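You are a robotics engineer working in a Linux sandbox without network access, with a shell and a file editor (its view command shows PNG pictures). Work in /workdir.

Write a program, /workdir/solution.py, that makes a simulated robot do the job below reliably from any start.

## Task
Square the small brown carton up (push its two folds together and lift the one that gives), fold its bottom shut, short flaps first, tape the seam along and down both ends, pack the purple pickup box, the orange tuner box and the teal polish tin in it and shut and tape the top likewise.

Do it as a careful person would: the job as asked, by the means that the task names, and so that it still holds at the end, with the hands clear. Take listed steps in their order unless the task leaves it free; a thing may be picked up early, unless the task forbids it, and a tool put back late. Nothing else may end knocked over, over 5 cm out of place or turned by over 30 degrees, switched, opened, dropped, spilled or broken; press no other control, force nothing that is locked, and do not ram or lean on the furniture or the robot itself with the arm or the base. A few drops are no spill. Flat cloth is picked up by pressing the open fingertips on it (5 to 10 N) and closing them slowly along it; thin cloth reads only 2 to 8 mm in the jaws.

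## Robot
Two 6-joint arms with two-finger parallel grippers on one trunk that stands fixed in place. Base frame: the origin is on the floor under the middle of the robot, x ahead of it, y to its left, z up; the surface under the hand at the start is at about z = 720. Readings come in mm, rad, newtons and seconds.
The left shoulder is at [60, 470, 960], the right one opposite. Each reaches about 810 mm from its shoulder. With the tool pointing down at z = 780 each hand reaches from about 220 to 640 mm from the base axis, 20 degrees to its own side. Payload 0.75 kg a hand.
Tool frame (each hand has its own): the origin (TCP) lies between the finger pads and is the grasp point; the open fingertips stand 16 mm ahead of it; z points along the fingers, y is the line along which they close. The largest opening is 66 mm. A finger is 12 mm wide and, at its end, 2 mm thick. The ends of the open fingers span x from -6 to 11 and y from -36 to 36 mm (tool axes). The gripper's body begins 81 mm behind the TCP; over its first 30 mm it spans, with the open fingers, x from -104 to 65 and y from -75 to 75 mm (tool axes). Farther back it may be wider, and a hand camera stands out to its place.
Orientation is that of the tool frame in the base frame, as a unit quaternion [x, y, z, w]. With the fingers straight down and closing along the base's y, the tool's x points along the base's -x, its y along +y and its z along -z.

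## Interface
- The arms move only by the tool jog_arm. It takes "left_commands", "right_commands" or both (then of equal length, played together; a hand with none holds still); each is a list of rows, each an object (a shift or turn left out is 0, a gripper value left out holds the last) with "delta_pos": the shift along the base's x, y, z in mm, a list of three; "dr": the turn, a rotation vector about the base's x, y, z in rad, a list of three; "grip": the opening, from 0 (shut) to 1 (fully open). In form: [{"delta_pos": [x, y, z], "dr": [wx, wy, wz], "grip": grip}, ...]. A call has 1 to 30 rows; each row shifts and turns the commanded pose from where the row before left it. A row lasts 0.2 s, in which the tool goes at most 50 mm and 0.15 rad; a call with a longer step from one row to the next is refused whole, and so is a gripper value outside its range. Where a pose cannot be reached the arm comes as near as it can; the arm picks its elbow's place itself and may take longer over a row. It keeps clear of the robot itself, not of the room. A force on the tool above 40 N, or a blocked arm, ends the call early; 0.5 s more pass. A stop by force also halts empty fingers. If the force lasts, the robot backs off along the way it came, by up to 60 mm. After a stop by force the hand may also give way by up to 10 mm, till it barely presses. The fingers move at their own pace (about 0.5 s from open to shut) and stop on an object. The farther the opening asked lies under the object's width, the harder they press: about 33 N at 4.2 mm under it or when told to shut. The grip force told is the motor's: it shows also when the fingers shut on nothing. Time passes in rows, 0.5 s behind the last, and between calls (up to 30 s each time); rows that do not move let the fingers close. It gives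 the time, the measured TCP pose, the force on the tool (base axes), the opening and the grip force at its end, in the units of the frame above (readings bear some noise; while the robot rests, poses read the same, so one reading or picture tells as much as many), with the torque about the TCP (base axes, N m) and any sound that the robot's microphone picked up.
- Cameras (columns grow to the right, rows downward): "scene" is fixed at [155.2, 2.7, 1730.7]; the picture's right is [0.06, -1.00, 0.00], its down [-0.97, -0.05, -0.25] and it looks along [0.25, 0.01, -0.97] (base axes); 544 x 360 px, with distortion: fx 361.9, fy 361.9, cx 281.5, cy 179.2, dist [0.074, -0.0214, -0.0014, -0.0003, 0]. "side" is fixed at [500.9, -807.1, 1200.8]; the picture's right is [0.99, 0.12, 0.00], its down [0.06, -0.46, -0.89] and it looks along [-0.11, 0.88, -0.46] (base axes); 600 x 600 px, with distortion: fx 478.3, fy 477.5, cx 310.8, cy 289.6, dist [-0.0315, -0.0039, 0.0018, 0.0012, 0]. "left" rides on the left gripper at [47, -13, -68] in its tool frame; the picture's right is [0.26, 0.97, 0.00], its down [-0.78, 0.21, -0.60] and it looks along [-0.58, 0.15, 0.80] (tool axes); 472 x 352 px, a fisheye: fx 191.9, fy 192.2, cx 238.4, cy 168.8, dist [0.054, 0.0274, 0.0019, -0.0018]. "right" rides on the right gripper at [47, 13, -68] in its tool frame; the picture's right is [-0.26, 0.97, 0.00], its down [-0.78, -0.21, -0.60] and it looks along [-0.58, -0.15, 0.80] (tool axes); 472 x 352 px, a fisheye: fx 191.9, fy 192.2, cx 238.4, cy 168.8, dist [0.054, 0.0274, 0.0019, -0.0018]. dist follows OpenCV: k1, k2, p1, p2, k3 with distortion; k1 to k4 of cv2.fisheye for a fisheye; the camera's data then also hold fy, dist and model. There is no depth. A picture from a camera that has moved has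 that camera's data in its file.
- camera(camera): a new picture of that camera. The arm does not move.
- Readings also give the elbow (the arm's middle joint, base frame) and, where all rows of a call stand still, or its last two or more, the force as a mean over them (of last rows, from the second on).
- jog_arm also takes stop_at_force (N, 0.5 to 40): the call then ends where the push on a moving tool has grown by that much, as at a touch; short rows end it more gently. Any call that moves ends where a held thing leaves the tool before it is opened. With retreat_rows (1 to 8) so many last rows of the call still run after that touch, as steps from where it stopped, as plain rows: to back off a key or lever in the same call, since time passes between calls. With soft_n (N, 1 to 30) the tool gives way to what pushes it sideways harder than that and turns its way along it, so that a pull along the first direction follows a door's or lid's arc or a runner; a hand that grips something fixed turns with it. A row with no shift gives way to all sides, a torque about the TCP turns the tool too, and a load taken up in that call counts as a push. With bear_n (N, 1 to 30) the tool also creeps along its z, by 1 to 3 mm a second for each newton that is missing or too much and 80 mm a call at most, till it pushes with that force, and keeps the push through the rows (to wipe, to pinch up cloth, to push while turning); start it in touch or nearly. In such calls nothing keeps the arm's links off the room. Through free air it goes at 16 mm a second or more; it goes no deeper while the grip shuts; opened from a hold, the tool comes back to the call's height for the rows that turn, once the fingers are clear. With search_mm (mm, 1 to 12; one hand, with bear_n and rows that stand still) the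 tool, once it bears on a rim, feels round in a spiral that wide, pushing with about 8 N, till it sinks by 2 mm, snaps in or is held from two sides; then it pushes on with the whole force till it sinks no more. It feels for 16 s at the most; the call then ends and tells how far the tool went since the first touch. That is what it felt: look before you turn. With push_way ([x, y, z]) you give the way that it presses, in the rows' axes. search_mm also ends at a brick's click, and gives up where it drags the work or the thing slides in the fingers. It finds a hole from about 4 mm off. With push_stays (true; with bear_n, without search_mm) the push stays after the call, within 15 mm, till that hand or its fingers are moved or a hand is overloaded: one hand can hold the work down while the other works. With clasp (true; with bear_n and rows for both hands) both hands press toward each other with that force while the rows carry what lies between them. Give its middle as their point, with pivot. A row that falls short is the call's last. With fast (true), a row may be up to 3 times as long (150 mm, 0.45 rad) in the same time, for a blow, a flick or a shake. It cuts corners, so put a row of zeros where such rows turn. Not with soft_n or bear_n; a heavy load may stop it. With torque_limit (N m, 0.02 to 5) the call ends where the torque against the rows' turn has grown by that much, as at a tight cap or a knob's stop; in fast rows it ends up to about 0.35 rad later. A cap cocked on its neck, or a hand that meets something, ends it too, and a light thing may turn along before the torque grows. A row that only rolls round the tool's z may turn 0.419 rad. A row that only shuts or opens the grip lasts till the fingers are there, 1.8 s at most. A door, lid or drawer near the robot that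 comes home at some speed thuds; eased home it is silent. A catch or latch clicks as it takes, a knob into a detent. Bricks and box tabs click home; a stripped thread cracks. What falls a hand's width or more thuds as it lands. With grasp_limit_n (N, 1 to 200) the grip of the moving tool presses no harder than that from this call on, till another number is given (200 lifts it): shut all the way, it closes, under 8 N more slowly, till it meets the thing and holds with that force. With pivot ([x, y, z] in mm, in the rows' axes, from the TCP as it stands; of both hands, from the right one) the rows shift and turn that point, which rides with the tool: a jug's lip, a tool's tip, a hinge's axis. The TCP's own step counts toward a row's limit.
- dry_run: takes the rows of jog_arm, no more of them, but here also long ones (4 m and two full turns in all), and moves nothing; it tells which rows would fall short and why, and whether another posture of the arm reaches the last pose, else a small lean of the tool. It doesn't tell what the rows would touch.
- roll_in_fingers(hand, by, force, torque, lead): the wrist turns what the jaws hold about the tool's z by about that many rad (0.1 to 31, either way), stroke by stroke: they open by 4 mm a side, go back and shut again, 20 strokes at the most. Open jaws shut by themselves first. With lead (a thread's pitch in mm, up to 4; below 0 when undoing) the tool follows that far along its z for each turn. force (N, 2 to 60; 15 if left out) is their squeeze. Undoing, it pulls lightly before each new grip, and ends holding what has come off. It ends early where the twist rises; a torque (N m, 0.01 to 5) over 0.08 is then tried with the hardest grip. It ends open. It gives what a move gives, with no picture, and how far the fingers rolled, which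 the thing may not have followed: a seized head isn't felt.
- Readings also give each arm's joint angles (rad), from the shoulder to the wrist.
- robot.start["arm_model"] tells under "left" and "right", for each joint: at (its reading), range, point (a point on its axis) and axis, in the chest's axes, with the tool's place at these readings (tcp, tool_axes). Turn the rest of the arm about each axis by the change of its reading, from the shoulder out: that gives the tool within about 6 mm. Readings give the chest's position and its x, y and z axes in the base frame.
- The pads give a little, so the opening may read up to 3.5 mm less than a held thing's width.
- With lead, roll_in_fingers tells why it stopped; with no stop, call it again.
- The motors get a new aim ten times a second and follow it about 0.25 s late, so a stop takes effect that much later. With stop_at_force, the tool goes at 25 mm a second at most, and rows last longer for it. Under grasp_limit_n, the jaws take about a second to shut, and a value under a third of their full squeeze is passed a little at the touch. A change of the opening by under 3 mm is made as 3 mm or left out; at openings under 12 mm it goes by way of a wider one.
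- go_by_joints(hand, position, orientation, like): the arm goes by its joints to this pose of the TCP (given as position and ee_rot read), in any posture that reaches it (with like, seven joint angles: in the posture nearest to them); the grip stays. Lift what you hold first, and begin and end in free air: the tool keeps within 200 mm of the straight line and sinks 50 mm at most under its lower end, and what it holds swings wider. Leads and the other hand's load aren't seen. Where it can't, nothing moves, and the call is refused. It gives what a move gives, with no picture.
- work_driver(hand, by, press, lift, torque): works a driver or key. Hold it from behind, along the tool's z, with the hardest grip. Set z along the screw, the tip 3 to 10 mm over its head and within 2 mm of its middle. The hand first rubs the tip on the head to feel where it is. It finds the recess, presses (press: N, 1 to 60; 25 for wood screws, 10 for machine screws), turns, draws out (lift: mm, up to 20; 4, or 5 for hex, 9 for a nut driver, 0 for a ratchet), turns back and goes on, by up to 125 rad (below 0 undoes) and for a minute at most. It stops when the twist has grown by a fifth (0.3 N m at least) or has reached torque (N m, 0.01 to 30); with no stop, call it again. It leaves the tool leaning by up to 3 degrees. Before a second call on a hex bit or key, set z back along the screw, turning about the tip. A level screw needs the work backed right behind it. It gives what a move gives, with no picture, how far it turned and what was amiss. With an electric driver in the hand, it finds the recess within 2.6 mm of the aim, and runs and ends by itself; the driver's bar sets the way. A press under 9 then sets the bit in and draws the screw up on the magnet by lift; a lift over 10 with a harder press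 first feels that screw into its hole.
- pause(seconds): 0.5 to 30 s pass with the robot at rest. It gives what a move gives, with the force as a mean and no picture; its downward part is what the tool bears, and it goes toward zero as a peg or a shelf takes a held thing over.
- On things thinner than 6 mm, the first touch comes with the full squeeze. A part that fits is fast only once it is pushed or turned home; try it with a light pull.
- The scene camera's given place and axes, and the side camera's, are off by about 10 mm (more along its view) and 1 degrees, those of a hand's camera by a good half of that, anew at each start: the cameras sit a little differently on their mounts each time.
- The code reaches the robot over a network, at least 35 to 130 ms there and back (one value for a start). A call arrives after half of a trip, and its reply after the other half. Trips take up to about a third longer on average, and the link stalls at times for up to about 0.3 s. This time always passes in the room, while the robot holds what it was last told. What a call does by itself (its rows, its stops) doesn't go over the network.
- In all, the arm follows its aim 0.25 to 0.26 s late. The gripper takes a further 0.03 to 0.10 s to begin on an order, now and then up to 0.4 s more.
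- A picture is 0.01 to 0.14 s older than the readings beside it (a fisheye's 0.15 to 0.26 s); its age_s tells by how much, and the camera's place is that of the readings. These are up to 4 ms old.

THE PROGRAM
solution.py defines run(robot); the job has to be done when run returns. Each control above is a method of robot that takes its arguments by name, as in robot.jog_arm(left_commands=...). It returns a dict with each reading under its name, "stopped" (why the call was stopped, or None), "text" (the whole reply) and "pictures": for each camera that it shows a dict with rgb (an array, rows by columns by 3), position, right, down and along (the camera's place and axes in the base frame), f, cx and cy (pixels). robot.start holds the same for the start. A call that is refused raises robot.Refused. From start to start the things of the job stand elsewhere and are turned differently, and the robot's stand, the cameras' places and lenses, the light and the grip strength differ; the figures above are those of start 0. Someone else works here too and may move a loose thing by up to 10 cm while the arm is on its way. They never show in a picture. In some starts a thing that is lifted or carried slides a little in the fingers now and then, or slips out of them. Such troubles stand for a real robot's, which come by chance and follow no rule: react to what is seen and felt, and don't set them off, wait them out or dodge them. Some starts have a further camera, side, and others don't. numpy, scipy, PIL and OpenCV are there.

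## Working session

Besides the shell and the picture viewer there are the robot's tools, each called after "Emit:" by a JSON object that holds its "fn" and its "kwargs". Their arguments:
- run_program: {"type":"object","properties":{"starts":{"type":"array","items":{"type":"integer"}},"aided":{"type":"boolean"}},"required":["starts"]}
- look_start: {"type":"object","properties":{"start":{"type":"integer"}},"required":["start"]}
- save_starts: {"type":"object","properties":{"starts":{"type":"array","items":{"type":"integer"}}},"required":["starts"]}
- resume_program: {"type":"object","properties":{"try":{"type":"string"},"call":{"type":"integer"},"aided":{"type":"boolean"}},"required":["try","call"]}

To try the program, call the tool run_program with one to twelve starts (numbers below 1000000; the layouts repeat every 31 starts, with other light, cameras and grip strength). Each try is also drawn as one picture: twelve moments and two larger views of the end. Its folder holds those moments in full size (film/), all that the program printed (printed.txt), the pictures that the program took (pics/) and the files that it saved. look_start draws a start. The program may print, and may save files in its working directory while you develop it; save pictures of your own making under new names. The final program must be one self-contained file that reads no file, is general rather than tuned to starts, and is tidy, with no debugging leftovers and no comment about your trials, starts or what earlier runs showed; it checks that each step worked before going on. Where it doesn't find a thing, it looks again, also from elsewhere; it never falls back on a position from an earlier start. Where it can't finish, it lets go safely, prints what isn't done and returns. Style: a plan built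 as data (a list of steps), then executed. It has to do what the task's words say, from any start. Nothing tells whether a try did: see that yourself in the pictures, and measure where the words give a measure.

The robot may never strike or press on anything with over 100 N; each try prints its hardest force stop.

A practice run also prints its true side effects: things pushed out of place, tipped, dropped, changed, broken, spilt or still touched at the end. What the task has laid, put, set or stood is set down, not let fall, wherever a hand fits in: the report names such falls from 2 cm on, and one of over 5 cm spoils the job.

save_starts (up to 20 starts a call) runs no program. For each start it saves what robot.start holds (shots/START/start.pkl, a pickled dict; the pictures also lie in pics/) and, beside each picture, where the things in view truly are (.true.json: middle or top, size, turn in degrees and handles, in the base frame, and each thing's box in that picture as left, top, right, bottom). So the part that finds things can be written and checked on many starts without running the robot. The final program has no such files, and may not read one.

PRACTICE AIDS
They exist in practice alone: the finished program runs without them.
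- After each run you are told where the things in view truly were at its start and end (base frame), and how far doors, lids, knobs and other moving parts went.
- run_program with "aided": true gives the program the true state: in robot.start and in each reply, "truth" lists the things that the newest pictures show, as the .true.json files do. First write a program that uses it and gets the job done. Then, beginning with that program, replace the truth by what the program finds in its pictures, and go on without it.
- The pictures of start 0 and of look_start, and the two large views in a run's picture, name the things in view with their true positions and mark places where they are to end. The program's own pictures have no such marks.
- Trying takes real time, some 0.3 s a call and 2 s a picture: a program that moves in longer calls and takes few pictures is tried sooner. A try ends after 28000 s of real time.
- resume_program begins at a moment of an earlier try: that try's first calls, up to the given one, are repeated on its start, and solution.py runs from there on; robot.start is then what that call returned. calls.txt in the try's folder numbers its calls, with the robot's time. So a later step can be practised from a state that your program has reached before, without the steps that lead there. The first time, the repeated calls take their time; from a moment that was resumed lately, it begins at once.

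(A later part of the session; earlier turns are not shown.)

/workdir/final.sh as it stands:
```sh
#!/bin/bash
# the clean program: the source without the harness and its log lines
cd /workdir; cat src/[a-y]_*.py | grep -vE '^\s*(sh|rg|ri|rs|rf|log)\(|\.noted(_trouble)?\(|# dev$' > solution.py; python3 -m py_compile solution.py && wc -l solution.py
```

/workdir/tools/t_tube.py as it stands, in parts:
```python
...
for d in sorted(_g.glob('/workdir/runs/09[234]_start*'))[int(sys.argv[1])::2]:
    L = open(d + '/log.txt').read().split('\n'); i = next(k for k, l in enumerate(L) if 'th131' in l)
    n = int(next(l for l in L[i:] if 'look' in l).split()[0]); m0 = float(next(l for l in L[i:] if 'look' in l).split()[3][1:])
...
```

```bash
cd /workdir && grep -H -B1 "TROUBLE\|FAILED" runs/107_start*/log.txt | cut -c1-200 | sed 's#runs/107_start##; s#/log.txt##'; awk '/== 5 /,/== 7 /' runs/107_start3110/log.txt | sed 's/ C\[.*//; s/np.float64//g' | cut -c1-120 | head -130
```

```text
3109-421 tape the bottom: the tape does not hold the seam and both ends
3109:421 TROUBLE [('tape', 2436)] 
--
3109-750 pack the tin: the tin is not between the fingers
3109:750 TROUBLE [('pack', 2676), ('pass_on', 2626), ('pick', 2580), ('grasp', 1418)] [(662, 'purple pickup box'), (745, 'teal polish tin'), (746, 'teal polish tin')]
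--
3109-1046 tape the top: stopped in row 30 (right hand): the held thing left the tool; the commanded pose is now the measured one
3109:1046 TROUBLE [('tape', 2432), ('put_gun_back', 2218), ('move', 386), ('send', 361)] [(662, 'purple pickup box'), (745, 'teal polish tin'), (746, 'teal polish tin'), (827, 'p
--
3110-889 tape the top: the roller is not where it should be on the carton
3110:889 TROUBLE [('tape', 2430), ('tape_second_half', 2371), ('lay', 2344), ('roll', 2310)] [(540, 'purple pickup box'), (678, 'purple pickup box'), (678, 'orange tuner box'), (
289 == 5 tape the bottom t547
295  look carton m0.59 n263 err [0 -1 1] th1 [0 -1 2 3]
299 near l e[1 -2 1] f[-4 3 1] o40 r e[-2 -1 -3] f[-1 -2 1] o40
300 shoved l e[-3 -1 -2] f[3 -1 -1] o40 r e[-4 2 -3] f[-2 -2 2] o40
308  look carton m0.64 n282 err [-1 -1 0] th0 [-2 -1 52 88]
309  stripe scene [14 27 35 16 37 49 47 47 42 37 39 46]
313  look gun m0.74 n315 err [-1 3 1]
317  look gun m0.69 n116 err [1 -2 1]
324 grasped -2 -1/60 R[-478 -245 -145] L90 t57 y0 in [0 3 1] [0 -41 1] e[2 -2 -1] f[-2 2 0] o22
327 raised R[-455 -259 -157] L23 t22 y-51 in [9 2 0] [1 -1 -1] e[0 0 1] f[-1 0 -6] o22
329 ready R[-184 -1 34] L-11 t0 y-1 in [13 -1 0] [-1 1 0] e[2 -1 -4] f[-3 4 -3] o22
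334  look carton m0.63 n416 err [-1 -2 0] th0 [-1 1 2 -1]
338 held (0, 42) l e[-5 2 -2] f[4 -7 23] o65
341 (-150 22 -15) R[-142 1 6] L-16 t0 y0 in [13 -1 0] [0 1 -1] e[2 1 -4] f[1 0 -4] o22
345  look carton m0.56 n202 err [-2 -1 0] th1 [0 0 0 0]
348  look gun m0.84 n0 roller err [0 -1 1] [0 0 1]
350 (-140 -56 -15 0 0 -3) R[-139 -5 -56] L-17 t1 y0 in [12 -2 0] [0 1 -1] e[0 -1 0] f[2 -3 -4] o22
351 (-120 -56 -15 4 0 -1) R[-120 3 -60] L-16 t1 y4 in [14 -2 0] [-2 1 6] e[3 1 1] f[-7 3 -4] o23
352 (-120 -56 -15 8 0 2) R[-119 -7 -60] L-16 t2 y-2 in [15 -2 1] [-11 -4 13] e[9 3 3] f[-7 1 -3] o26
353  ! heard: rip, rip
353 (-120 -4 -15 8 0 6) R[-119 -6 -10] L-16 t3 y-5 in [15 -2 1] [-14 -5 14] e[13 4 3] f[-8 2 -6] o27
354 (-120 -4 -14 0 0 0) R[-126 19 -16] L-14 t-5 y2 in [19 -1 4] [0 7 1] e[-1 1 -1] f[-1 2 -6] o22
355 (-135 24 -14) R[-139 19 15] L-15 t-5 y2 in [19 -1 4] [-1 7 0] e[-2 1 -1] f[3 -4 -4] o22
357  look gun m2.76 n0 roller err [-4 2 1] [1 1 2]
358 (-85 24 -6 0 0 2) R[-84 -1 19] L-8 t2 y-1 in [18 -1 3] [-1 7 0] e[0 1 -1] f[-1 1 -6] o22
359  ! heard: rip
359 (-85 11 -6 0 6 3) R[-76 -7 13] L-12 t3 y-3 in [17 0 4] [-3 6 -5] e[-5 1 -1] f[-1 0 6] o23
360  ! heard: rip
360 (-60 11 0 1 8 5) R[-44 -8 12] L-6 t4 y-3 in [17 0 3] [-4 6 -4] e[-1 -2 -1] f[-2 2 6] o23
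361  ! heard: rip, rip
361 (-12 11 0 1 8 5) R[3 -7 13] L-6 t4 y-1 in [17 0 2] [-2 5 -5] e[-2 -3 -1] f[-1 3 6] o23
362 (-12 11 0 0 8 4) R[0 -6 12] L-6 t3 y-2 in [16 0 3] [-2 6 -4] e[0 -2 -1] f[0 3 5] o23
370 held (-55, 60, -45) l e[3 4 -1] f[2 -5 22] o0
371  ! heard: rip, rip
371 (40 11 10 1 8 2) R[40 -9 13] L8 t6 y3 in [14 -1 1] [2 3 0] e[-4 0 0] f[-2 -2 5] o22
372  ! heard: rip, rip
372 (70 11 28 2 8 2) R[74 -12 11] L27 t5 y5 in [13 -1 0] [1 2 4] e[4 -1 -3] f[-3 -1 4] o23
373  ! heard: rip
373 (88 11 45 1 7 3) R[86 -11 11] L46 t3 y7 in [12 -1 0] [1 2 5] e[0 -3 -6] f[-4 -2 1] o23
374 (108 11 53 1 7 4) R[105 -10 11] L54 t2 y7 in [12 -1 -1] [0 2 7] e[1 -3 -8] f[-3 -3 1] o23
375 (120 13 53 0 1 5) R[125 -3 5] L50 t3 y5 in [14 1 -1] [1 3 -3] e[-3 1 -3] f[-5 -4 -5] o22
376 (144 8 53 0 0 2) R[147 -6 5] L51 t4 y3 in [13 1 -1] [0 4 -3] e[-3 2 1] f[-4 -3 -4] o22
378  look gun m0.05 n0 roller err [504 285 -542] [-1 16 -2]
381 (144 -16 53 0 0 -1) R[147 -12 -27] L52 t4 y3 in [13 1 0] [0 4 -3] e[-2 -2 -7] f[6 5 -4] o22
382 (116 -16 54 0 0 1) R[122 -8 -25] L52 t4 y3 in [13 1 -1] [0 4 -3] e[-2 0 -5] f[6 4 -5] o22
383 (120 -16 54 -3 0 3) R[122 -7 -19] L52 t5 y3 in [13 2 0] [3 3 -8] e[-5 1 1] f[-1 -4 -4] o23
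384  ! heard: rip
384 (120 -16 54 -4 0 3) R[122 -7 -22] L52 t4 y4 in [14 2 0] [5 2 -9] e[-5 2 -1] f[6 4 -4] o24
385 (120 -16 54 -8 0 7) R[122 -12 -21] L53 t2 y9 in [14 1 0] [13 -3 -13] e[-8 2 1] f[8 1 -2] o26
386  ! heard: rip
386 (120 -35 54 -8 1 11) R[123 -9 -41] L52 t1 y10 in [14 1 0] [14 -3 -14] e[-10 1 4] f[6 1 -2] o27
387  ! heard: rip
387 (120 -62 48 -8 1 13) R[122 -9 -68] L47 t3 y10 in [14 1 0] [15 -3 -14] e[-10 -1 1] f[11 5 -4] o27
388  ! heard: snap
388 (120 -62 41 -7 0 12) R[124 -9 -66] L40 t4 y9 in [14 1 0] [15 -3 -14] e[-10 1 2] f[12 4 -5] o27
389 (120 -61 34 -7 0 12) R[127 -8 -58] L34 t5 y6 in [14 0 0] [14 -3 -14] e[-7 2 9] f[11 3 -1] o27
390 (123 -60 26 -6 0 10) R[134 -8 -53] L25 t5 y7 in [14 0 0] [15 -3 -14] e[-6 4 11] f[10 5 2] o27
391 (160 (-29) (37)) R[180 -7 -42] L31 t1 y7 in [16 0 1] [6 4 -7] e[-1 -2 -1] f[-4 -3 -5] o23
392 (160 60 20) R[177 6 49] L14 t1 y6 in [17 0 1] [5 6 -6] e[-3 2 -5] f[1 2 -6] o23
395 left off
400 over home R[-404 -187 -157] L20 t19 y-51 in [16 3 6] [3 2 -5] e[0 -1 -2] f[-4 4 0] o23
404 down R[-411 -161 -149] L88 t57 y-2 in [10 4 1] [2 -39 0] e[0 0 -1] f[2 -3 0] o22
412  look gun m0.72 n329 err [-1 3 1]
414  look carton m0.62 n237 err [-1 -2 0] th0 [0 0 90 90]
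415  stripe scene [75 70 67 63 62 59 53 47 43 41 42 42]
422  look carton m0.58 n423 err [-2 0 0] th0 [0 0 0 0]
424  stripe left [97 95 94 87 91 91 88 85 90 90 90 87]
424  stripe right [80 79 79 79 80 81 80 80 81 81 82 83]
424 == 6 leave the gun where it was t792
424 == 7 turn the carton over t792
```

```bash
cd /workdir && ./final.sh && md5sum solution.py sol_106.py && wc -l solution.py && grep -n "open(\|pickle\|truth\|np.load\|imread\|imwrite" solution.py | head
```

```text
2839 solution.py
a3c54bb04296a9618e532e854efff925  solution.py
a3c54bb04296a9618e532e854efff925  sol_106.py
2839 solution.py
```

Emit:
{"fn": "run_program", "kwargs": {"starts": [3112,3113,3114,3115,3116,3117,3118,3119,3120,3121,3122,3123], "aided": false}}

```text
start 3112: the program ran to its end; ended at 1709 s after 937 calls; force stops 0; side effects: none; picture: runs/108_start3112/film.png
truly, at the start (base frame, mm): small brown carton middle [362.0, -113.0, 722.0], turned -62.0 degrees; purple pickup box middle [330.0, 100.0, 749.0], turned -169.0 degrees; small brown carton inside top [322.0, -134.0, 793.0], turned -62.0 degrees; orange tuner box middle [316.0, 194.0, 751.0], turned -176.0 degrees; teal polish tin middle [302.0, 288.0, 754.0], turned -172.0 degrees; small brown carton back wall middle [427.0, -237.0, 731.0], turned to 178.0 degrees (shut 90.0, open 0.0); small brown carton back bottom flap middle [351.0, -277.0, 731.0], turned to 0.0 degrees (shut 90.0, open 0.0); small brown carton left wall middle [345.0, -82.0, 728.0], turned to 2.0 degrees (shut 90.0, open 0.0); small brown carton front bottom flap middle [285.0, -154.0, 722.0], turned to 0.0 degrees (shut 90.0, open 0.0); small brown carton right wall middle [444.0, -268.0, 724.0], turned to 2.0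 degrees (shut 90.0, open 0.0); small brown carton left bottom flap middle [272.0, -121.0, 728.0], turned to 0.0 degrees (shut 90.0, open 0.0); small brown carton back top flap middle [503.0, -197.0, 731.0], turned to 0.0 degrees (shut 90.0, open 0.0); small brown carton right bottom flap middle [371.0, -306.0, 724.0], turned to -0.0 degrees (shut 90.0, open 0.0); small brown carton front top flap middle [438.0, -73.0, 722.0], turned to 0.0 degrees (shut 90.0, open 0.0); small brown carton left top flap middle [418.0, -44.0, 728.0], turned to 0.0 degrees (shut 90.0, open 0.0); small brown carton right top flap middle [516.0, -229.0, 724.0], turned to -0.0 degrees (shut 90.0, open 0.0)
truly, at the end (base frame, mm): small brown carton middle [336.0, -191.0, 772.0], turned 128.0 degrees; red tape gun middle [364.0, -472.0, 749.0], turned -26.0 degrees
truly, parts that move: small brown carton back wall turns from 90 (shut) to 0 (open) degrees: 178 at the start, 45 to 178 on the way, 91 at the end; small brown carton back bottom flap turns from 90 (shut) to 0 (open) degrees: 0 at the start, -1.8 to 90.3 on the way, 90 at the end; small brown carton left wall turns from 90 (shut) to 0 (open) degrees: 2 at the start, 2 to 135 on the way, 89 at the end; small brown carton front bottom flap turns from 90 (shut) to 0 (open) degrees: 0 at the start, 0 to 90.3 on the way, 90 at the end; small brown carton right wall turns from 90 (shut) to 0 (open) degrees: 2 at the start, 2 to 135 on the way, 89 at the end; small brown carton left bottom flap turns from 90 (shut) to 0 (open) degrees: 0 at the start, -3.6 to 124.4 on the way, 89.7 at the end; small brown carton back top flap turns from 90 (shut) to 0 (open) degrees: 0 at the start, -1.8 to 90.4 on the way, 90.3 at the end; small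 brown carton right bottom flap turns from 90 (shut) to 0 (open) degrees: -0 at the start, -5.2 to 121.7 on the way, 89.7 at the end
pack the tin: the tin has moved
The carton is packed, shut and taped.

start 3113: the program ran to its end; ended at 1755 s after 907 calls; force stops 0; side effects: none; picture: runs/108_start3113/film.png
truly, at the start (base frame, mm): small brown carton middle [439.0, -159.0, 722.0], turned -103.0 degrees; purple pickup box middle [378.0, 175.0, 749.0], turned 77.0 degrees; small brown carton inside top [395.0, -149.0, 793.0], turned -103.0 degrees; orange tuner box middle [470.0, 148.0, 751.0], turned 70.0 degrees; teal polish tin middle [561.0, 122.0, 754.0], turned 74.0 degrees; small brown carton back wall middle [408.0, -296.0, 731.0], turned to 178.0 degrees (shut 90.0, open 0.0); small brown carton back top flap middle [492.0, -314.0, 731.0], turned to 0.0 degrees (shut 90.0, open 0.0); small brown carton back bottom flap middle [324.0, -277.0, 731.0], turned to 0.0 degrees (shut 90.0, open 0.0); small brown carton left wall middle [446.0, -125.0, 728.0], turned to 2.0 degrees (shut 90.0, open 0.0); small brown carton front top flap middle [523.0, -178.0, 722.0], turned to 0.0 degrees (shut 90.0, open 0.0); small brown carton front bottom flap middle [354.0, -140.0, 722.0], turned to 0.0 degrees (shut 90.0, open 0.0); small brown carton left top flap middle [527.0, -143.0, 728.0], turned to 0.0 degrees (shut 90.0, open 0.0); small brown carton left bottom flap middle [366.0, -107.0, 728.0], turned to 0.0 degrees (shut 90.0, open 0.0); order board middle [470.0, 148.0, 724.0], turned 74.0 degrees; red tape gun middle [392.0, -544.0, 749.0], turned -5.0 degrees; carton leaflet middle [812.0, -137.0, 853.0], turned -73.0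 degrees
truly, at the end (base frame, mm): small brown carton middle [331.0, -192.0, 772.0], turned 126.0 degrees; red tape gun middle [399.0, -524.0, 749.0], turned 9.0 degrees
truly, parts that move: small brown carton back wall turns from 90 (shut) to 0 (open) degrees: 178 at the start, 45 to 178 on the way, 92.7 at the end; small brown carton back top flap turns from 90 (shut) to 0 (open) degrees: 0 at the start, -3.3 to 90.3 on the way, 90.3 at the end; small brown carton back bottom flap turns from 90 (shut) to 0 (open) degrees: 0 at the start, -1.6 to 90.3 on the way, 90 at the end; small brown carton left wall turns from 90 (shut) to 0 (open) degrees: 2 at the start, 2 to 135 on the way, 87.3 at the end; small brown carton front top flap turns from 90 (shut) to 0 (open) degrees: 0 at the start, -1.5 to 90.3 on the way, 90.2 at the end; small brown carton front bottom flap turns from 90 (shut) to 0 (open) degrees: 0 at the start, -0.2 to 90.4 on the way, 90 at the end; small brown carton left top flap turns from 90 (shut) to 0 (open) degrees: 0 at the start, 0 to 118.5 on the way, 90 at the end; small brown carton left bottom flap turns from 90 (shut) to 0 (open) degrees: 0 at the start, -3.6 to 124.7 on the way, 89.7 at the end
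The carton is packed, shut and taped.

start 3114: the program ran to its end; ended at 1708 s after 899 calls; force stops 0; side effects: none; picture: runs/108_start3114/film.png
truly, at the start (base frame, mm): small brown carton middle [405.0, -157.0, 722.0], turned -95.0 degrees; purple pickup box middle [416.0, 273.0, 749.0], turned 17.0 degrees; small brown carton inside top [360.0, -153.0, 793.0], turned -95.0 degrees; orange tuner box middle [440.0, 181.0, 751.0], turned 10.0 degrees; teal polish tin middle [463.0, 89.0, 754.0], turned 14.0 degrees; small brown carton left bottom flap middle [326.0, -115.0, 728.0], turned to 0.0 degrees (shut 90.0, open 0.0); small brown carton front bottom flap middle [319.0, -149.0, 722.0], turned to 0.0 degrees (shut 90.0, open 0.0); small brown carton left wall middle [408.0, -122.0, 728.0], turned to 2.0 degrees (shut 90.0, open 0.0); order board middle [440.0, 181.0, 724.0], turned 14.0 degrees; small brown carton back bottom flap middle [307.0, -289.0, 731.0], turned to 0.0 degrees (shut 90.0, open 0.0); small brown carton back wall middle [393.0, -296.0, 731.0], turned to 178.0 degrees (shut 90.0, open 0.0); small brown carton right bottom flap middle [307.0, -324.0, 724.0], turned to -0.0 degrees (shut 90.0, open 0.0); small brown carton left top flap middle [490.0, -129.0, 728.0], turned to 0.0 degrees (shut 90.0, open 0.0); small brown carton front top flap middle [491.0, -164.0, 722.0], turned to 0.0 degrees (shut 90.0, open 0.0); small brown carton right wall middle [389.0, -331.0, 724.0], turned to 2.0 degrees (shut 90.0, open 0.0); small brown carton back top flap middle [479.0, -304.0, 731.0], turned to 0.0 degrees (shut 90.0, open 0.0)
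truly, at the end (base frame, mm): small brown carton middle [332.0, -193.0, 772.0], turned 128.0 degrees; small brown carton inside top [389.0, -149.0, 728.0], turned 128.0 degrees; red tape gun middle [424.0, -516.0, 749.0], turned 16.0 degrees
truly, parts that move: small brown carton left bottom flap turns from 90 (shut) to 0 (open) degrees: 0 at the start, -3.7 to 124.3 on the way, 89.7 at the end; small brown carton front bottom flap turns from 90 (shut) to 0 (open) degrees: 0 at the start, 0 to 90.4 on the way, 90 at the end; small brown carton left wall turns from 90 (shut) to 0 (open) degrees: 2 at the start, 2 to 135 on the way, 87.2 at the end; small brown carton back bottom flap turns from 90 (shut) to 0 (open) degrees: 0 at the start, -1.1 to 90.3 on the way, 90 at the end; small brown carton back wall turns from 90 (shut) to 0 (open) degrees: 178 at the start, 45 to 178 on the way, 92.8 at the end; small brown carton right bottom flap turns from 90 (shut) to 0 (open) degrees: -0 at the start, -5.2 to 121.2 on the way, 89.7 at the end; small brown carton left top flap turns from 90 (shut) to 0 (open) degrees: 0 at the start, -0.5 to 117.8 on the way, 90 at the end; small brown carton front top flap turns from 90 (shut) to 0 (open) degrees: 0 at the start, -2.9 to 90.3 on the way, 90.2 at the end
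The carton is packed, shut and taped.

start 3115: the program ran to its end; ended at 1761 s after 961 calls; force stops 0; side effects: none; picture: runs/108_start3115/film.png
truly, at the start (base frame, mm): small brown carton middle [313.0, -117.0, 722.0], turned -87.0 degrees; purple pickup box middle [484.0, 107.0, 749.0], turned -167.0 degrees; small brown carton inside top [268.0, -119.0, 793.0], turned -87.0 degrees; orange tuner box middle [468.0, 201.0, 751.0], turned -174.0 degrees; teal polish tin middle [452.0, 295.0, 754.0], turned -170.0 degrees; small brown carton back top flap middle [407.0, -251.0, 731.0], turned to 0.0 degrees (shut 90.0, open 0.0); small brown carton back wall middle [321.0, -256.0, 731.0], turned to 178.0 degrees (shut 90.0, open 0.0); small brown carton front top flap middle [399.0, -112.0, 722.0], turned to 0.0 degrees (shut 90.0, open 0.0); small brown carton right wall middle [323.0, -292.0, 724.0], turned to 2.0 degrees (shut 90.0, open 0.0); small brown carton left top flap middle [393.0, -77.0, 728.0], turned to 0.0 degrees (shut 90.0, open 0.0); small brown carton left wall middle [310.0, -82.0, 728.0], turned to 2.0 degrees (shut 90.0, open 0.0); small brown carton back bottom flap middle [235.0, -261.0, 731.0], turned to 0.0 degrees (shut 90.0, open 0.0); small brown carton right bottom flap middle [241.0, -296.0, 724.0], turned to -0.0 degrees (shut 90.0, open 0.0); small brown carton front bottom flap middle [226.0, -122.0, 722.0], turned to 0.0 degrees (shut 90.0, open 0.0); small brown carton left bottom flap middle [228.0, -87.0, 728.0], turned to 0.0 degrees (shut 90.0, open 0.0); order board middle [468.0, 201.0, 724.0], turned -170.0 degrees
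truly, at the end (base frame, mm): small brown carton middle [339.0, -191.0, 772.0], turned 129.0 degrees; red tape gun middle [404.0, -472.0, 749.0], turned 24.0 degrees
truly, parts that move: small brown carton back top flap turns from 90 (shut) to 0 (open) degrees: 0 at the start, -3.6 to 90.3 on the way, 90.3 at the end; small brown carton back wall turns from 90 (shut) to 0 (open) degrees: 178 at the start, 45 to 178 on the way, 92.8 at the end; small brown carton front top flap turns from 90 (shut) to 0 (open) degrees: 0 at the start, -1.5 to 90.3 on the way, 90.2 at the end; small brown carton right wall turns from 90 (shut) to 0 (open) degrees: 2 at the start, 2 to 135 on the way, 87.2 at the end; small brown carton left top flap turns from 90 (shut) to 0 (open) degrees: 0 at the start, -0.2 to 123.6 on the way, 90 at the end; small brown carton left wall turns from 90 (shut) to 0 (open) degrees: 2 at the start, 2 to 135 on the way, 87.2 at the end; small brown carton back bottom flap turns from 90 (shut) to 0 (open) degrees: 0 at the start, -0.2 to 90.3 on the way, 90 at the end; small brown carton right bottom flap turns from 90 (shut) to 0 (open) degrees: -0 at the start, -5.2 to 121.2 on the way, 89.7 at the end
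pack the purple box: stopped in row 12 (left hand): the held thing left the tool; the commanded pose is now the measured one
pack the tin: stopped in row 5 (right hand): the held thing left the tool; the commanded pose is now the measured one
The carton is packed, shut and taped.

start 3116: the program ran to its end; ended at 1777 s after 953 calls; force stops 0; side effects: none; picture: runs/108_start3116/film.png
truly, at the start (base frame, mm): small brown carton middle [460.0, -22.0, 722.0], turned -107.0 degrees; purple pickup box middle [445.0, 209.0, 749.0], turned 95.0 degrees; small brown carton inside top [417.0, -9.0, 793.0], turned -107.0 degrees; orange tuner box middle [540.0, 212.0, 751.0], turned 88.0 degrees; teal polish tin middle [635.0, 216.0, 754.0], turned 92.0 degrees; small brown carton back bottom flap middle [336.0, -130.0, 731.0], turned to 0.0 degrees (shut 90.0, open 0.0); small brown carton back wall middle [419.0, -156.0, 731.0], turned to 178.0 degrees (shut 90.0, open 0.0); small brown carton front bottom flap middle [377.0, 3.0, 722.0], turned to 0.0 degrees (shut 90.0, open 0.0); small brown carton right bottom flap middle [330.0, -165.0, 724.0], turned to -0.0 degrees (shut 90.0, open 0.0); small brown carton left bottom flap middle [391.0, 36.0, 728.0], turned to 0.0 degrees (shut 90.0, open 0.0); small brown carton left wall middle [470.0, 12.0, 728.0], turned to 2.0 degrees (shut 90.0, open 0.0); order board middle [540.0, 212.0, 724.0], turned 92.0 degrees; small brown carton back top flap middle [501.0, -181.0, 731.0], turned to 0.0 degrees (shut 90.0, open 0.0); small brown carton front top flap middle [542.0, -47.0, 722.0], turned to 0.0 degrees (shut 90.0, open 0.0); small brown carton left top flap middle [549.0,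 -13.0, 728.0], turned to 0.0 degrees (shut 90.0, open 0.0); red tape gun middle [394.0, -403.0, 749.0], turned 11.0 degrees
truly, at the end (base frame, mm): small brown carton middle [341.0, -195.0, 772.0], turned 129.0 degrees; small brown carton inside top [396.0, -150.0, 728.0], turned 129.0 degrees; red tape gun middle [395.0, -376.0, 749.0], turned 29.0 degrees
truly, parts that move: small brown carton back bottom flap turns from 90 (shut) to 0 (open) degrees: 0 at the start, -1.4 to 90.3 on the way, 90 at the end; small brown carton back wall turns from 90 (shut) to 0 (open) degrees: 178 at the start, 45 to 178 on the way, 92.8 at the end; small brown carton front bottom flap turns from 90 (shut) to 0 (open) degrees: 0 at the start, 0 to 90.4 on the way, 90 at the end; small brown carton right bottom flap turns from 90 (shut) to 0 (open) degrees: -0 at the start, -4.9 to 122.1 on the way, 89.7 at the end; small brown carton left bottom flap turns from 90 (shut) to 0 (open) degrees: 0 at the start, -4.1 to 124.4 on the way, 89.7 at the end; small brown carton left wall turns from 90 (shut) to 0 (open) degrees: 2 at the start, 2 to 135 on the way, 87.2 at the end; small brown carton back top flap turns from 90 (shut) to 0 (open) degrees: 0 at the start, -0.9 to 90.3 on the way, 90.3 at the end; small brown carton front top flap turns from 90 (shut) to 0 (open) degrees: 0 at the start, -2.7 to 90.3 on the way, 90.3 at the end
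pack the purple box: stopped in row 10 (right hand): the held thing left the tool; the commanded pose is now the measured one
The carton is packed, shut and taped.

start 3117: the program ran to its end; ended at 1812 s after 971 calls; force stops 0; side effects: none; picture: runs/108_start3117/film.png
truly, at the start (base frame, mm): purple pickup box middle [298.0, 127.0, 749.0], turned 118.0 degrees; small brown carton inside top [432.0, -177.0, 793.0], turned 129.0 degrees; orange tuner box middle [385.0, 166.0, 751.0], turned 111.0 degrees; teal polish tin middle [471.0, 206.0, 754.0], turned 115.0 degrees; small brown carton left wall middle [419.0, -232.0, 728.0], turned to 2.0 degrees (shut 90.0, open 0.0); small brown carton left top flap middle [356.0, -284.0, 728.0], turned to 0.0 degrees (shut 90.0, open 0.0); small brown carton front top flap middle [330.0, -260.0, 722.0], turned to 0.0 degrees (shut 90.0, open 0.0); small brown carton left bottom flap middle [483.0, -180.0, 728.0], turned to 0.0 degrees (shut 90.0, open 0.0); small brown carton front bottom flap middle [464.0, -150.0, 722.0], turned to 0.0 degrees (shut 90.0, open 0.0); small brown carton back wall middle [308.0, -97.0, 731.0], turned to 178.0 degrees (shut 90.0, open 0.0); small brown carton back top flap middle [242.0, -152.0, 731.0], turned to 0.0 degrees (shut 90.0, open 0.0); small brown carton right bottom flap middle [350.0, -17.0, 724.0], turned to -0.0 degrees (shut 90.0, open 0.0); small brown carton back bottom flap middle [375.0, -42.0, 731.0], turned to 0.0 degrees (shut 90.0, open 0.0); small brown carton right wall middle [286.0, -69.0, 724.0], turned to 2.0 degrees (shut 90.0, open 0.0); small brown carton right top flap middle [222.0, -122.0, 724.0], turned to -0.0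 degrees (shut 90.0, open 0.0); order board middle [385.0, 166.0, 724.0], turned 115.0 degrees
truly, at the end (base frame, mm): small brown carton middle [327.0, -193.0, 772.0], turned 128.0 degrees; small brown carton inside top [383.0, -149.0, 728.0], turned 128.0 degrees; orange tuner box middle [345.0, -85.0, 750.0], turned 41.0 degrees; red tape gun middle [386.0, -535.0, 749.0], turned 22.0 degrees
truly, parts that move: small brown carton left wall turns from 90 (shut) to 0 (open) degrees: 2 at the start, 2 to 135 on the way, 87.2 at the end; small brown carton left top flap turns from 90 (shut) to 0 (open) degrees: 0 at the start, 0 to 117.9 on the way, 90 at the end; small brown carton front top flap turns from 90 (shut) to 0 (open) degrees: 0 at the start, -4.4 to 90.3 on the way, 90.2 at the end; small brown carton left bottom flap turns from 90 (shut) to 0 (open) degrees: 0 at the start, -3 to 124.2 on the way, 89.7 at the end; small brown carton front bottom flap turns from 90 (shut) to 0 (open) degrees: 0 at the start, 0 to 90.4 on the way, 90 at the end; small brown carton back wall turns from 90 (shut) to 0 (open) degrees: 178 at the start, 45 to 178 on the way, 92.8 at the end; small brown carton back top flap turns from 90 (shut) to 0 (open) degrees: 0 at the start, -1 to 90.3 on the way, 90.3 at the end; small brown carton right bottom flap turns from 90 (shut) to 0 (open) degrees: -0 at the start, -4.9 to 118.5 on the way, 89.7 at the end
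The carton is packed, shut and taped.

start 3118: the program ran to its end; ended at 2327 s after 1193 calls; force stops 0; side effects: none; picture: runs/108_start3118/film.png
truly, at the start (base frame, mm): small brown carton middle [448.0, -109.0, 722.0], turned -104.0 degrees; purple pickup box middle [551.0, 174.0, 749.0], turned -96.0 degrees; small brown carton inside top [405.0, -98.0, 793.0], turned -104.0 degrees; orange tuner box middle [457.0, 190.0, 751.0], turned -103.0 degrees; teal polish tin middle [363.0, 205.0, 754.0], turned -99.0 degrees; small brown carton back bottom flap middle [330.0, -223.0, 731.0], turned to 0.0 degrees (shut 90.0, open 0.0); small brown carton front bottom flap middle [364.0, -88.0, 722.0], turned to 0.0 degrees (shut 90.0, open 0.0); small brown carton left bottom flap middle [377.0, -55.0, 728.0], turned to 0.0 degrees (shut 90.0, open 0.0); small brown carton right bottom flap middle [325.0, -258.0, 724.0], turned to -0.0 degrees (shut 90.0, open 0.0); small brown carton back wall middle [413.0, -245.0, 731.0], turned to 178.0 degrees (shut 90.0, open 0.0); small brown carton left wall middle [457.0, -75.0, 728.0], turned to 2.0 degrees (shut 90.0, open 0.0); order board middle [457.0, 190.0, 724.0], turned -99.0 degrees; small brown carton back top flap middle [497.0, -266.0, 731.0], turned to 0.0 degrees (shut 90.0, open 0.0); small brown carton front top flap middle [532.0, -130.0, 722.0], turned to 0.0 degrees (shut 90.0, open 0.0); small brown carton left top flap middle [536.0, -95.0, 728.0], turned to 0.0 degrees (shut 90.0, open 0.0)
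truly, at the end (base frame, mm): small brown carton middle [335.0, -192.0, 772.0], turned 128.0 degrees; red tape gun middle [444.0, -487.0, 749.0], turned 10.0 degrees
truly, parts that move: small brown carton back bottom flap turns from 90 (shut) to 0 (open) degrees: 0 at the start, -0.7 to 90.3 on the way, 90 at the end; small brown carton front bottom flap turns from 90 (shut) to 0 (open) degrees: 0 at the start, -0.1 to 90.4 on the way, 90 at the end; small brown carton left bottom flap turns from 90 (shut) to 0 (open) degrees: 0 at the start, -3.6 to 124.6 on the way, 89.7 at the end; small brown carton right bottom flap turns from 90 (shut) to 0 (open) degrees: -0 at the start, -5.2 to 121.9 on the way, 89.7 at the end; small brown carton back wall turns from 90 (shut) to 0 (open) degrees: 178 at the start, 45 to 178 on the way, 92.8 at the end; small brown carton left wall turns from 90 (shut) to 0 (open) degrees: 2 at the start, 2 to 135 on the way, 87.2 at the end; small brown carton back top flap turns from 90 (shut) to 0 (open) degrees: 0 at the start, -0.6 to 90.4 on the way, 90.3 at the end; small brown carton front top flap turns from 90 (shut) to 0 (open) degrees: 0 at the start, -2.7 to 90.3 on the way, 90.2 at the end
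tape the bottom: stopped in row 14 (right hand): the held thing left the tool; the commanded pose is now the measured one
pack the tin: the tin has moved
pack the tin: stopped in row 6 (left hand): the held thing left the tool; the commanded pose is now the measured one
tape the top: stopped in row 1 (right hand): the held thing left the tool; the commanded pose is now the measured one
tape the top: the roller is not where it should be on the carton
tape the top: the carton has moved
tape the top: the carton has moved
tape the top: the carton has moved
Not done: tape the top; leave the gun where it was

start 3119: the program ran to its end; ended at 1730 s after 915 calls; force stops 0; side effects: none; picture: runs/108_start3119/film.png
truly, at the start (base frame, mm): small brown carton middle [410.0, -25.0, 722.0], turned -90.0 degrees; purple pickup box middle [392.0, 341.0, 749.0], turned 32.0 degrees; small brown carton inside top [365.0, -25.0, 793.0], turned -90.0 degrees; orange tuner box middle [437.0, 258.0, 751.0], turned 25.0 degrees; teal polish tin middle [483.0, 174.0, 754.0], turned 29.0 degrees; small brown carton front bottom flap middle [324.0, -25.0, 722.0], turned to 0.0 degrees (shut 90.0, open 0.0); small brown carton left bottom flap middle [328.0, 10.0, 728.0], turned to 0.0 degrees (shut 90.0, open 0.0); small brown carton left wall middle [410.0, 10.0, 728.0], turned to 2.0 degrees (shut 90.0, open 0.0); order board middle [437.0, 258.0, 724.0], turned 29.0 degrees; small brown carton back bottom flap middle [324.0, -165.0, 731.0], turned to 0.0 degrees (shut 90.0, open 0.0); small brown carton back wall middle [410.0, -165.0, 731.0], turned to 178.0 degrees (shut 90.0, open 0.0); small brown carton right bottom flap middle [328.0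, -200.0, 724.0], turned to -0.0 degrees (shut 90.0, open 0.0); small brown carton left top flap middle [492.0, 10.0, 728.0], turned to 0.0 degrees (shut 90.0, open 0.0); small brown carton front top flap middle [496.0, -25.0, 722.0], turned to 0.0 degrees (shut 90.0, open 0.0); small brown carton right wall middle [410.0, -200.0, 724.0], turned to 2.0 degrees (shut 90.0, open 0.0); small brown carton back top flap middle [496.0, -165.0, 731.0], turned to 0.0 degrees (shut 90.0, open 0.0)
truly, at the end (base frame, mm): small brown carton middle [333.0, -191.0, 772.0], turned 128.0 degrees; small brown carton inside top [389.0, -147.0, 728.0], turned 128.0 degrees; red tape gun middle [422.0, -405.0, 749.0], turned -8.0 degrees
truly, parts that move: small brown carton front bottom flap turns from 90 (shut) to 0 (open) degrees: 0 at the start, 0 to 90.4 on the way, 90 at the end; small brown carton left bottom flap turns from 90 (shut) to 0 (open) degrees: 0 at the start, -2.8 to 124.6 on the way, 89.7 at the end; small brown carton left wall turns from 90 (shut) to 0 (open) degrees: 2 at the start, 2 to 135 on the way, 87.2 at the end; small brown carton back bottom flap turns from 90 (shut) to 0 (open) degrees: 0 at the start, -0.9 to 90.3 on the way, 90 at the end; small brown carton back wall turns from 90 (shut) to 0 (open) degrees: 178 at the start, 45 to 178 on the way, 92.8 at the end; small brown carton right bottom flap turns from 90 (shut) to 0 (open) degrees: -0 at the start, -4.9 to 121.5 on the way, 89.7 at the end; small brown carton left top flap turns from 90 (shut) to 0 (open) degrees: 0 at the start, -0.2 to 118.2 on the way, 90 at the end; small brown carton front top flap turns from 90 (shut) to 0 (open) degrees: 0 at the start, -0.6 to 90.3 on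 the way, 90.2 at the end
pack the tin: the tin has moved
The carton is packed, shut and taped.

start 3120: the program ran to its end; ended at 1769 s after 960 calls; force stops 1, the hardest at 40 N; side effects: none; picture: runs/108_start3120/film.png
truly, at the start (base frame, mm): small brown carton middle [410.0, -100.0, 722.0], turned -107.0 degrees; purple pickup box middle [380.0, 343.0, 749.0], turned 54.0 degrees; small brown carton inside top [368.0, -87.0, 793.0], turned -107.0 degrees; orange tuner box middle [455.0, 284.0, 751.0], turned 47.0 degrees; teal polish tin middle [529.0, 224.0, 754.0], turned 51.0 degrees; small brown carton left bottom flap middle [342.0, -42.0, 728.0], turned to 0.0 degrees (shut 90.0, open 0.0); small brown carton front bottom flap middle [328.0, -74.0, 722.0], turned to 0.0 degrees (shut 90.0, open 0.0); small brown carton left wall middle [421.0, -67.0, 728.0], turned to 2.0 degrees (shut 90.0, open 0.0); small brown carton back bottom flap middle [286.0, -208.0, 731.0], turned to 0.0 degrees (shut 90.0, open 0.0); small brown carton back wall middle [369.0, -234.0, 731.0], turned to 178.0 degrees (shut 90.0, open 0.0); order board middle [455.0, 284.0, 724.0], turned 51.0 degrees; small brown carton left top flap middle [499.0, -91.0, 728.0], turned to 0.0 degrees (shut 90.0, open 0.0); small brown carton right bottom flap middle [279.0, -243.0, 724.0], turned to -0.0 degrees (shut 90.0, open 0.0); small brown carton front top flap middle [493.0, -126.0, 722.0], turned to 0.0 degrees (shut 90.0, open 0.0); small brown carton right wall middle [358.0, -267.0, 724.0], turned to 2.0 degrees (shut 90.0, open 0.0); small brown carton back top flap middle [451.0, -259.0, 731.0], turned to 0.0 degrees (shut 90.0, open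 0.0)
truly, at the end (base frame, mm): small brown carton middle [333.0, -194.0, 772.0], turned 129.0 degrees; small brown carton inside top [389.0, -149.0, 728.0], turned 129.0 degrees; red tape gun middle [455.0, -476.0, 749.0], turned -27.0 degrees
truly, parts that move: small brown carton left bottom flap turns from 90 (shut) to 0 (open) degrees: 0 at the start, -3.8 to 124.4 on the way, 89.7 at the end; small brown carton front bottom flap turns from 90 (shut) to 0 (open) degrees: 0 at the start, 0 to 90.3 on the way, 90 at the end; small brown carton left wall turns from 90 (shut) to 0 (open) degrees: 2 at the start, 2 to 135 on the way, 87.6 at the end; small brown carton back bottom flap turns from 90 (shut) to 0 (open) degrees: 0 at the start, -1 to 90.3 on the way, 90 at the end; small brown carton back wall turns from 90 (shut) to 0 (open) degrees: 178 at the start, 45 to 178 on the way, 92.4 at the end; small brown carton left top flap turns from 90 (shut) to 0 (open) degrees: 0 at the start, -0.2 to 118.1 on the way, 90 at the end; small brown carton right bottom flap turns from 90 (shut) to 0 (open) degrees: -0 at the start, -4.8 to 122 on the way, 89.7 at the end; small brown carton front top flap turns from 90 (shut) to 0 (open) degrees: 0 at the start, -1.7 to 90.3 on the way, 90.2 at the end
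square the carton up: stopped in row 18 (right hand): the force on the tool passed its limit at 40 N (the readings are from after the stop); the commanded pose is now the measured one
pack the purple box: stopped in row 5 (left hand): the held thing left the tool; the commanded pose is now the measured one
pack the purple box: stopped in row 5 (left hand): the held thing left the tool; the commanded pose is now the measured one
pack the tin: stopped in row 5 (left hand): the held thing left the tool; the commanded pose is now the measured one
The carton is packed, shut and taped.

start 3121: the program ran to its end; ended at 1878 s after 1011 calls; force stops 0; side effects: none; picture: runs/108_start3121/film.png
truly, at the start (base frame, mm): purple pickup box middle [401.0, 253.0, 749.0], turned 5.0 degrees; small brown carton inside top [440.0, -164.0, 793.0], turned -87.0 degrees; orange tuner box middle [404.0, 158.0, 751.0], turned -2.0 degrees; teal polish tin middle [406.0, 63.0, 754.0], turned 2.0 degrees; small brown carton left bottom flap middle [400.0, -131.0, 728.0], turned to 0.0 degrees (shut 90.0, open 0.0); small brown carton front bottom flap middle [398.0, -166.0, 722.0], turned to 0.0 degrees (shut 90.0, open 0.0); small brown carton left wall middle [482.0, -126.0, 728.0], turned to 2.0 degrees (shut 90.0, open 0.0); small brown carton back bottom flap middle [405.0, -306.0, 731.0], turned to 0.0 degrees (shut 90.0, open 0.0); small brown carton right bottom flap middle [411.0, -341.0, 724.0], turned to -0.0 degrees (shut 90.0, open 0.0); small brown carton back wall middle [491.0, -301.0, 731.0], turned to 178.0 degrees (shut 90.0, open 0.0); small brown carton left top flap middle [565.0, -122.0, 728.0], turned to 0.0 degrees (shut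 90.0, open 0.0); order board middle [404.0, 158.0, 724.0], turned 2.0 degrees; small brown carton front top flap middle [570.0, -157.0, 722.0], turned to 0.0 degrees (shut 90.0, open 0.0); small brown carton right wall middle [493.0, -337.0, 724.0], turned to 2.0 degrees (shut 90.0, open 0.0); small brown carton back top flap middle [578.0, -297.0, 731.0], turned to 0.0 degrees (shut 90.0, open 0.0); small brown carton right top flap middle [576.0, -332.0, 724.0], turned to -0.0 degrees (shut 90.0, open 0.0)
truly, at the end (base frame, mm): small brown carton middle [334.0, -198.0, 772.0], turned 129.0 degrees; red tape gun middle [495.0, -498.0, 749.0], turned -16.0 degrees
truly, parts that move: small brown carton left bottom flap turns from 90 (shut) to 0 (open) degrees: 0 at the start, -1.4 to 124.3 on the way, 89.7 at the end; small brown carton front bottom flap turns from 90 (shut) to 0 (open) degrees: 0 at the start, 0 to 90.4 on the way, 90 at the end; small brown carton left wall turns from 90 (shut) to 0 (open) degrees: 2 at the start, 2 to 135 on the way, 87.7 at the end; small brown carton back bottom flap turns from 90 (shut) to 0 (open) degrees: 0 at the start, -1 to 90.3 on the way, 90 at the end; small brown carton right bottom flap turns from 90 (shut) to 0 (open) degrees: -0 at the start, -5 to 121.5 on the way, 89.7 at the end; small brown carton back wall turns from 90 (shut) to 0 (open) degrees: 178 at the start, 45 to 178 on the way, 92.3 at the end; small brown carton left top flap turns from 90 (shut) to 0 (open) degrees: 0 at the start, -0.3 to 118 on the way, 90 at the end; small brown carton front top flap turns from 90 (shut) to 0 (open) degrees: 0 at the start, -1.5 to 90.3 on the way, 90.3 at the end
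tape the top: stopped in row 19 (right hand): the held thing left the tool; the commanded pose is now the measured one
The carton is packed, shut and taped.

start 3122: the program ran to its end; ended at 1848 s after 1034 calls; force stops 1, the hardest at 40 N; side effects: none; picture: runs/108_start3122/film.png
truly, at the start (base frame, mm): small brown carton middle [466.0, -117.0, 722.0], turned -115.0 degrees; purple pickup box middle [604.0, 149.0, 749.0], turned -140.0 degrees; small brown carton inside top [425.0, -99.0, 793.0], turned -115.0 degrees; orange tuner box middle [547.0, 225.0, 751.0], turned -147.0 degrees; teal polish tin middle [490.0, 300.0, 754.0], turned -143.0 degrees; small brown carton front bottom flap middle [387.0, -81.0, 722.0], turned to 0.0 degrees (shut 90.0, open 0.0); small brown carton left bottom flap middle [406.0, -51.0, 728.0], turned to 0.0 degrees (shut 90.0, open 0.0); small brown carton back bottom flap middle [329.0, -208.0, 731.0], turned to 0.0 degrees (shut 90.0, open 0.0); small brown carton left wall middle [480.0, -85.0, 728.0], turned to 2.0 degrees (shut 90.0, open 0.0); small brown carton right bottom flap middle [318.0, -242.0, 724.0], turned to -0.0 degrees (shut 90.0, open 0.0); small brown carton back wall middle [407.0, -244.0, 731.0], turned to 178.0 degrees (shut 90.0, open 0.0); small brown carton right wall middle [392.0, -276.0, 724.0], turned to 2.0 degrees (shut 90.0, open 0.0); small brown carton left top flap middle [555.0, -120.0, 728.0], turned to 0.0 degrees (shut 90.0, open 0.0); small brown carton front top flap middle [544.0, -153.0, 722.0], turned to 0.0 degrees (shut 90.0, open 0.0); order board middle [547.0, 225.0, 724.0], turned -143.0 degrees; small brown carton back top flap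 middle [485.0, -280.0, 731.0], turned to 0.0 degrees (shut 90.0, open 0.0)
truly, at the end (base frame, mm): small brown carton middle [329.0, -193.0, 772.0], turned 129.0 degrees; small brown carton inside top [385.0, -148.0, 728.0], turned 129.0 degrees; red tape gun middle [468.0, -452.0, 749.0], turned 29.0 degrees
truly, parts that move: small brown carton front bottom flap turns from 90 (shut) to 0 (open) degrees: 0 at the start, 0 to 90.3 on the way, 90 at the end; small brown carton left bottom flap turns from 90 (shut) to 0 (open) degrees: 0 at the start, -2.6 to 124.5 on the way, 89.7 at the end; small brown carton back bottom flap turns from 90 (shut) to 0 (open) degrees: 0 at the start, -1.2 to 90.3 on the way, 90 at the end; small brown carton left wall turns from 90 (shut) to 0 (open) degrees: 2 at the start, 2 to 135 on the way, 88.4 at the end; small brown carton right bottom flap turns from 90 (shut) to 0 (open) degrees: -0 at the start, -5.1 to 122.8 on the way, 89.7 at the end; small brown carton back wall turns from 90 (shut) to 0 (open) degrees: 178 at the start, 45 to 178 on the way, 91.6 at the end; small brown carton right wall turns from 90 (shut) to 0 (open) degrees: 2 at the start, 2 to 135 on the way, 88.4 at the end; small brown carton left top flap turns from 90 (shut) to 0 (open) degrees: 0 at the start, -0.1 to 117.7 on the way, 90 at the end
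square the carton up: stopped in row 15 (right hand): the force on the tool passed its limit at 40 N (the readings are from after the stop); the commanded pose is now the measured one
pack the purple box: stopped in row 6 (left hand): the arm was blocked (hand on something outside); the commanded pose is now the measured one
pack the purple box: stopped in row 6 (left hand): the arm was blocked; the commanded pose is now the measured one
pack the purple box: the purple box has moved
The carton is packed, shut and taped.

start 3123: the program ran to its end; ended at 1705 s after 927 calls; force stops 0; side effects: none; picture: runs/108_start3123/film.png
truly, at the start (base frame, mm): small brown carton middle [413.0, -207.0, 722.0], turned -103.0 degrees; purple pickup box middle [481.0, 12.0, 749.0], turned -161.0 degrees; small brown carton inside top [370.0, -198.0, 793.0], turned -103.0 degrees; orange tuner box middle [454.0, 103.0, 751.0], turned -168.0 degrees; teal polish tin middle [427.0, 194.0, 754.0], turned -164.0 degrees; order board middle [454.0, 103.0, 724.0], turned -164.0 degrees; small brown carton back bottom flap middle [298.0, -325.0, 731.0], turned to 0.0 degrees (shut 90.0, open 0.0); small brown carton front bottom flap middle [329.0, -188.0, 722.0], turned to 0.0 degrees (shut 90.0, open 0.0); small brown carton back wall middle [382.0, -344.0, 731.0], turned to 178.0 degrees (shut 90.0, open 0.0); small brown carton left bottom flap middle [340.0, -155.0, 728.0], turned to 0.0 degrees (shut 90.0, open 0.0); small brown carton left wall middle [421.0, -173.0, 728.0], turned to 2.0 degrees (shut 90.0, open 0.0); small brown carton back top flap middle [467.0, -363.0, 731.0], turned to 0.0 degrees (shut 90.0, open 0.0); small brown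 carton front top flap middle [497.0, -226.0, 722.0], turned to 0.0 degrees (shut 90.0, open 0.0); small brown carton left top flap middle [501.0, -191.0, 728.0], turned to 0.0 degrees (shut 90.0, open 0.0); red tape gun middle [371.0, -564.0, 749.0], turned 21.0 degrees
truly, at the end (base frame, mm): small brown carton middle [334.0, -218.0, 772.0], turned 129.0 degrees; red tape gun middle [382.0, -557.0, 749.0], turned 22.0 degrees; small brown carton left top flap middle [431.0, -226.0, 819.0], turned to 90.0 degrees (shut 90.0, open 0.0)
truly, parts that move: small brown carton back bottom flap turns from 90 (shut) to 0 (open) degrees: 0 at the start, -1.4 to 90.3 on the way, 90 at the end; small brown carton front bottom flap turns from 90 (shut) to 0 (open) degrees: 0 at the start, -0.1 to 90.3 on the way, 90 at the end; small brown carton back wall turns from 90 (shut) to 0 (open) degrees: 178 at the start, 45 to 178 on the way, 92.7 at the end; small brown carton left bottom flap turns from 90 (shut) to 0 (open) degrees: 0 at the start, -4.2 to 124.5 on the way, 89.7 at the end; small brown carton left wall turns from 90 (shut) to 0 (open) degrees: 2 at the start, 2 to 135 on the way, 87.3 at the end; small brown carton back top flap turns from 90 (shut) to 0 (open) degrees: 0 at the start, -2.6 to 90.3 on the way, 90.3 at the end; small brown carton front top flap turns from 90 (shut) to 0 (open) degrees: 0 at the start, -1.1 to 90.3 on the way, 90.3 at the end; small brown carton left top flap turns from 90 (shut) to 0 (open) degrees: 0 at the start, -0.6 to 124.8 on the way, 90 at the end
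The carton is packed, shut and taped.
```

```bash
cd /workdir && python3 tools/verify.py 108_start; ls runs/108_start3118 | head; cat runs/108_start3118/printed.txt; wc -l src/*.py
```

```text
/workdir/runs/108_start3118 IndexError('list index out of range')
/workdir/runs/108_start3121 IndexError('list index out of range')
calls.txt
film
film.png
pics
printed.txt
solution.py
tape the bottom: stopped in row 14 (right hand): the held thing left the tool; the commanded pose is now the measured one
pack the tin: the tin has moved
pack the tin: stopped in row 6 (left hand): the held thing left the tool; the commanded pose is now the measured one
tape the top: stopped in row 1 (right hand): the held thing left the tool; the commanded pose is now the measured one
tape the top: the roller is not where it should be on the carton
tape the top: the carton has moved
tape the top: the carton has moved
tape the top: the carton has moved
Not done: tape the top; leave the gun where it was
    90 src/a_geometry.py
   388 src/b_arm.py
   256 src/c_vision.py
   278 src/d_things.py
   289 src/e_sight.py
   245 src/f_job.py
   297 src/g_square.py
   234 src/h_flaps.py
   359 src/i_tape.py
   262 src/j_pack.py
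   111 src/k_fallen.py
    90 src/y_plan.py
   136 src/z_dev.py
  3035 total
```

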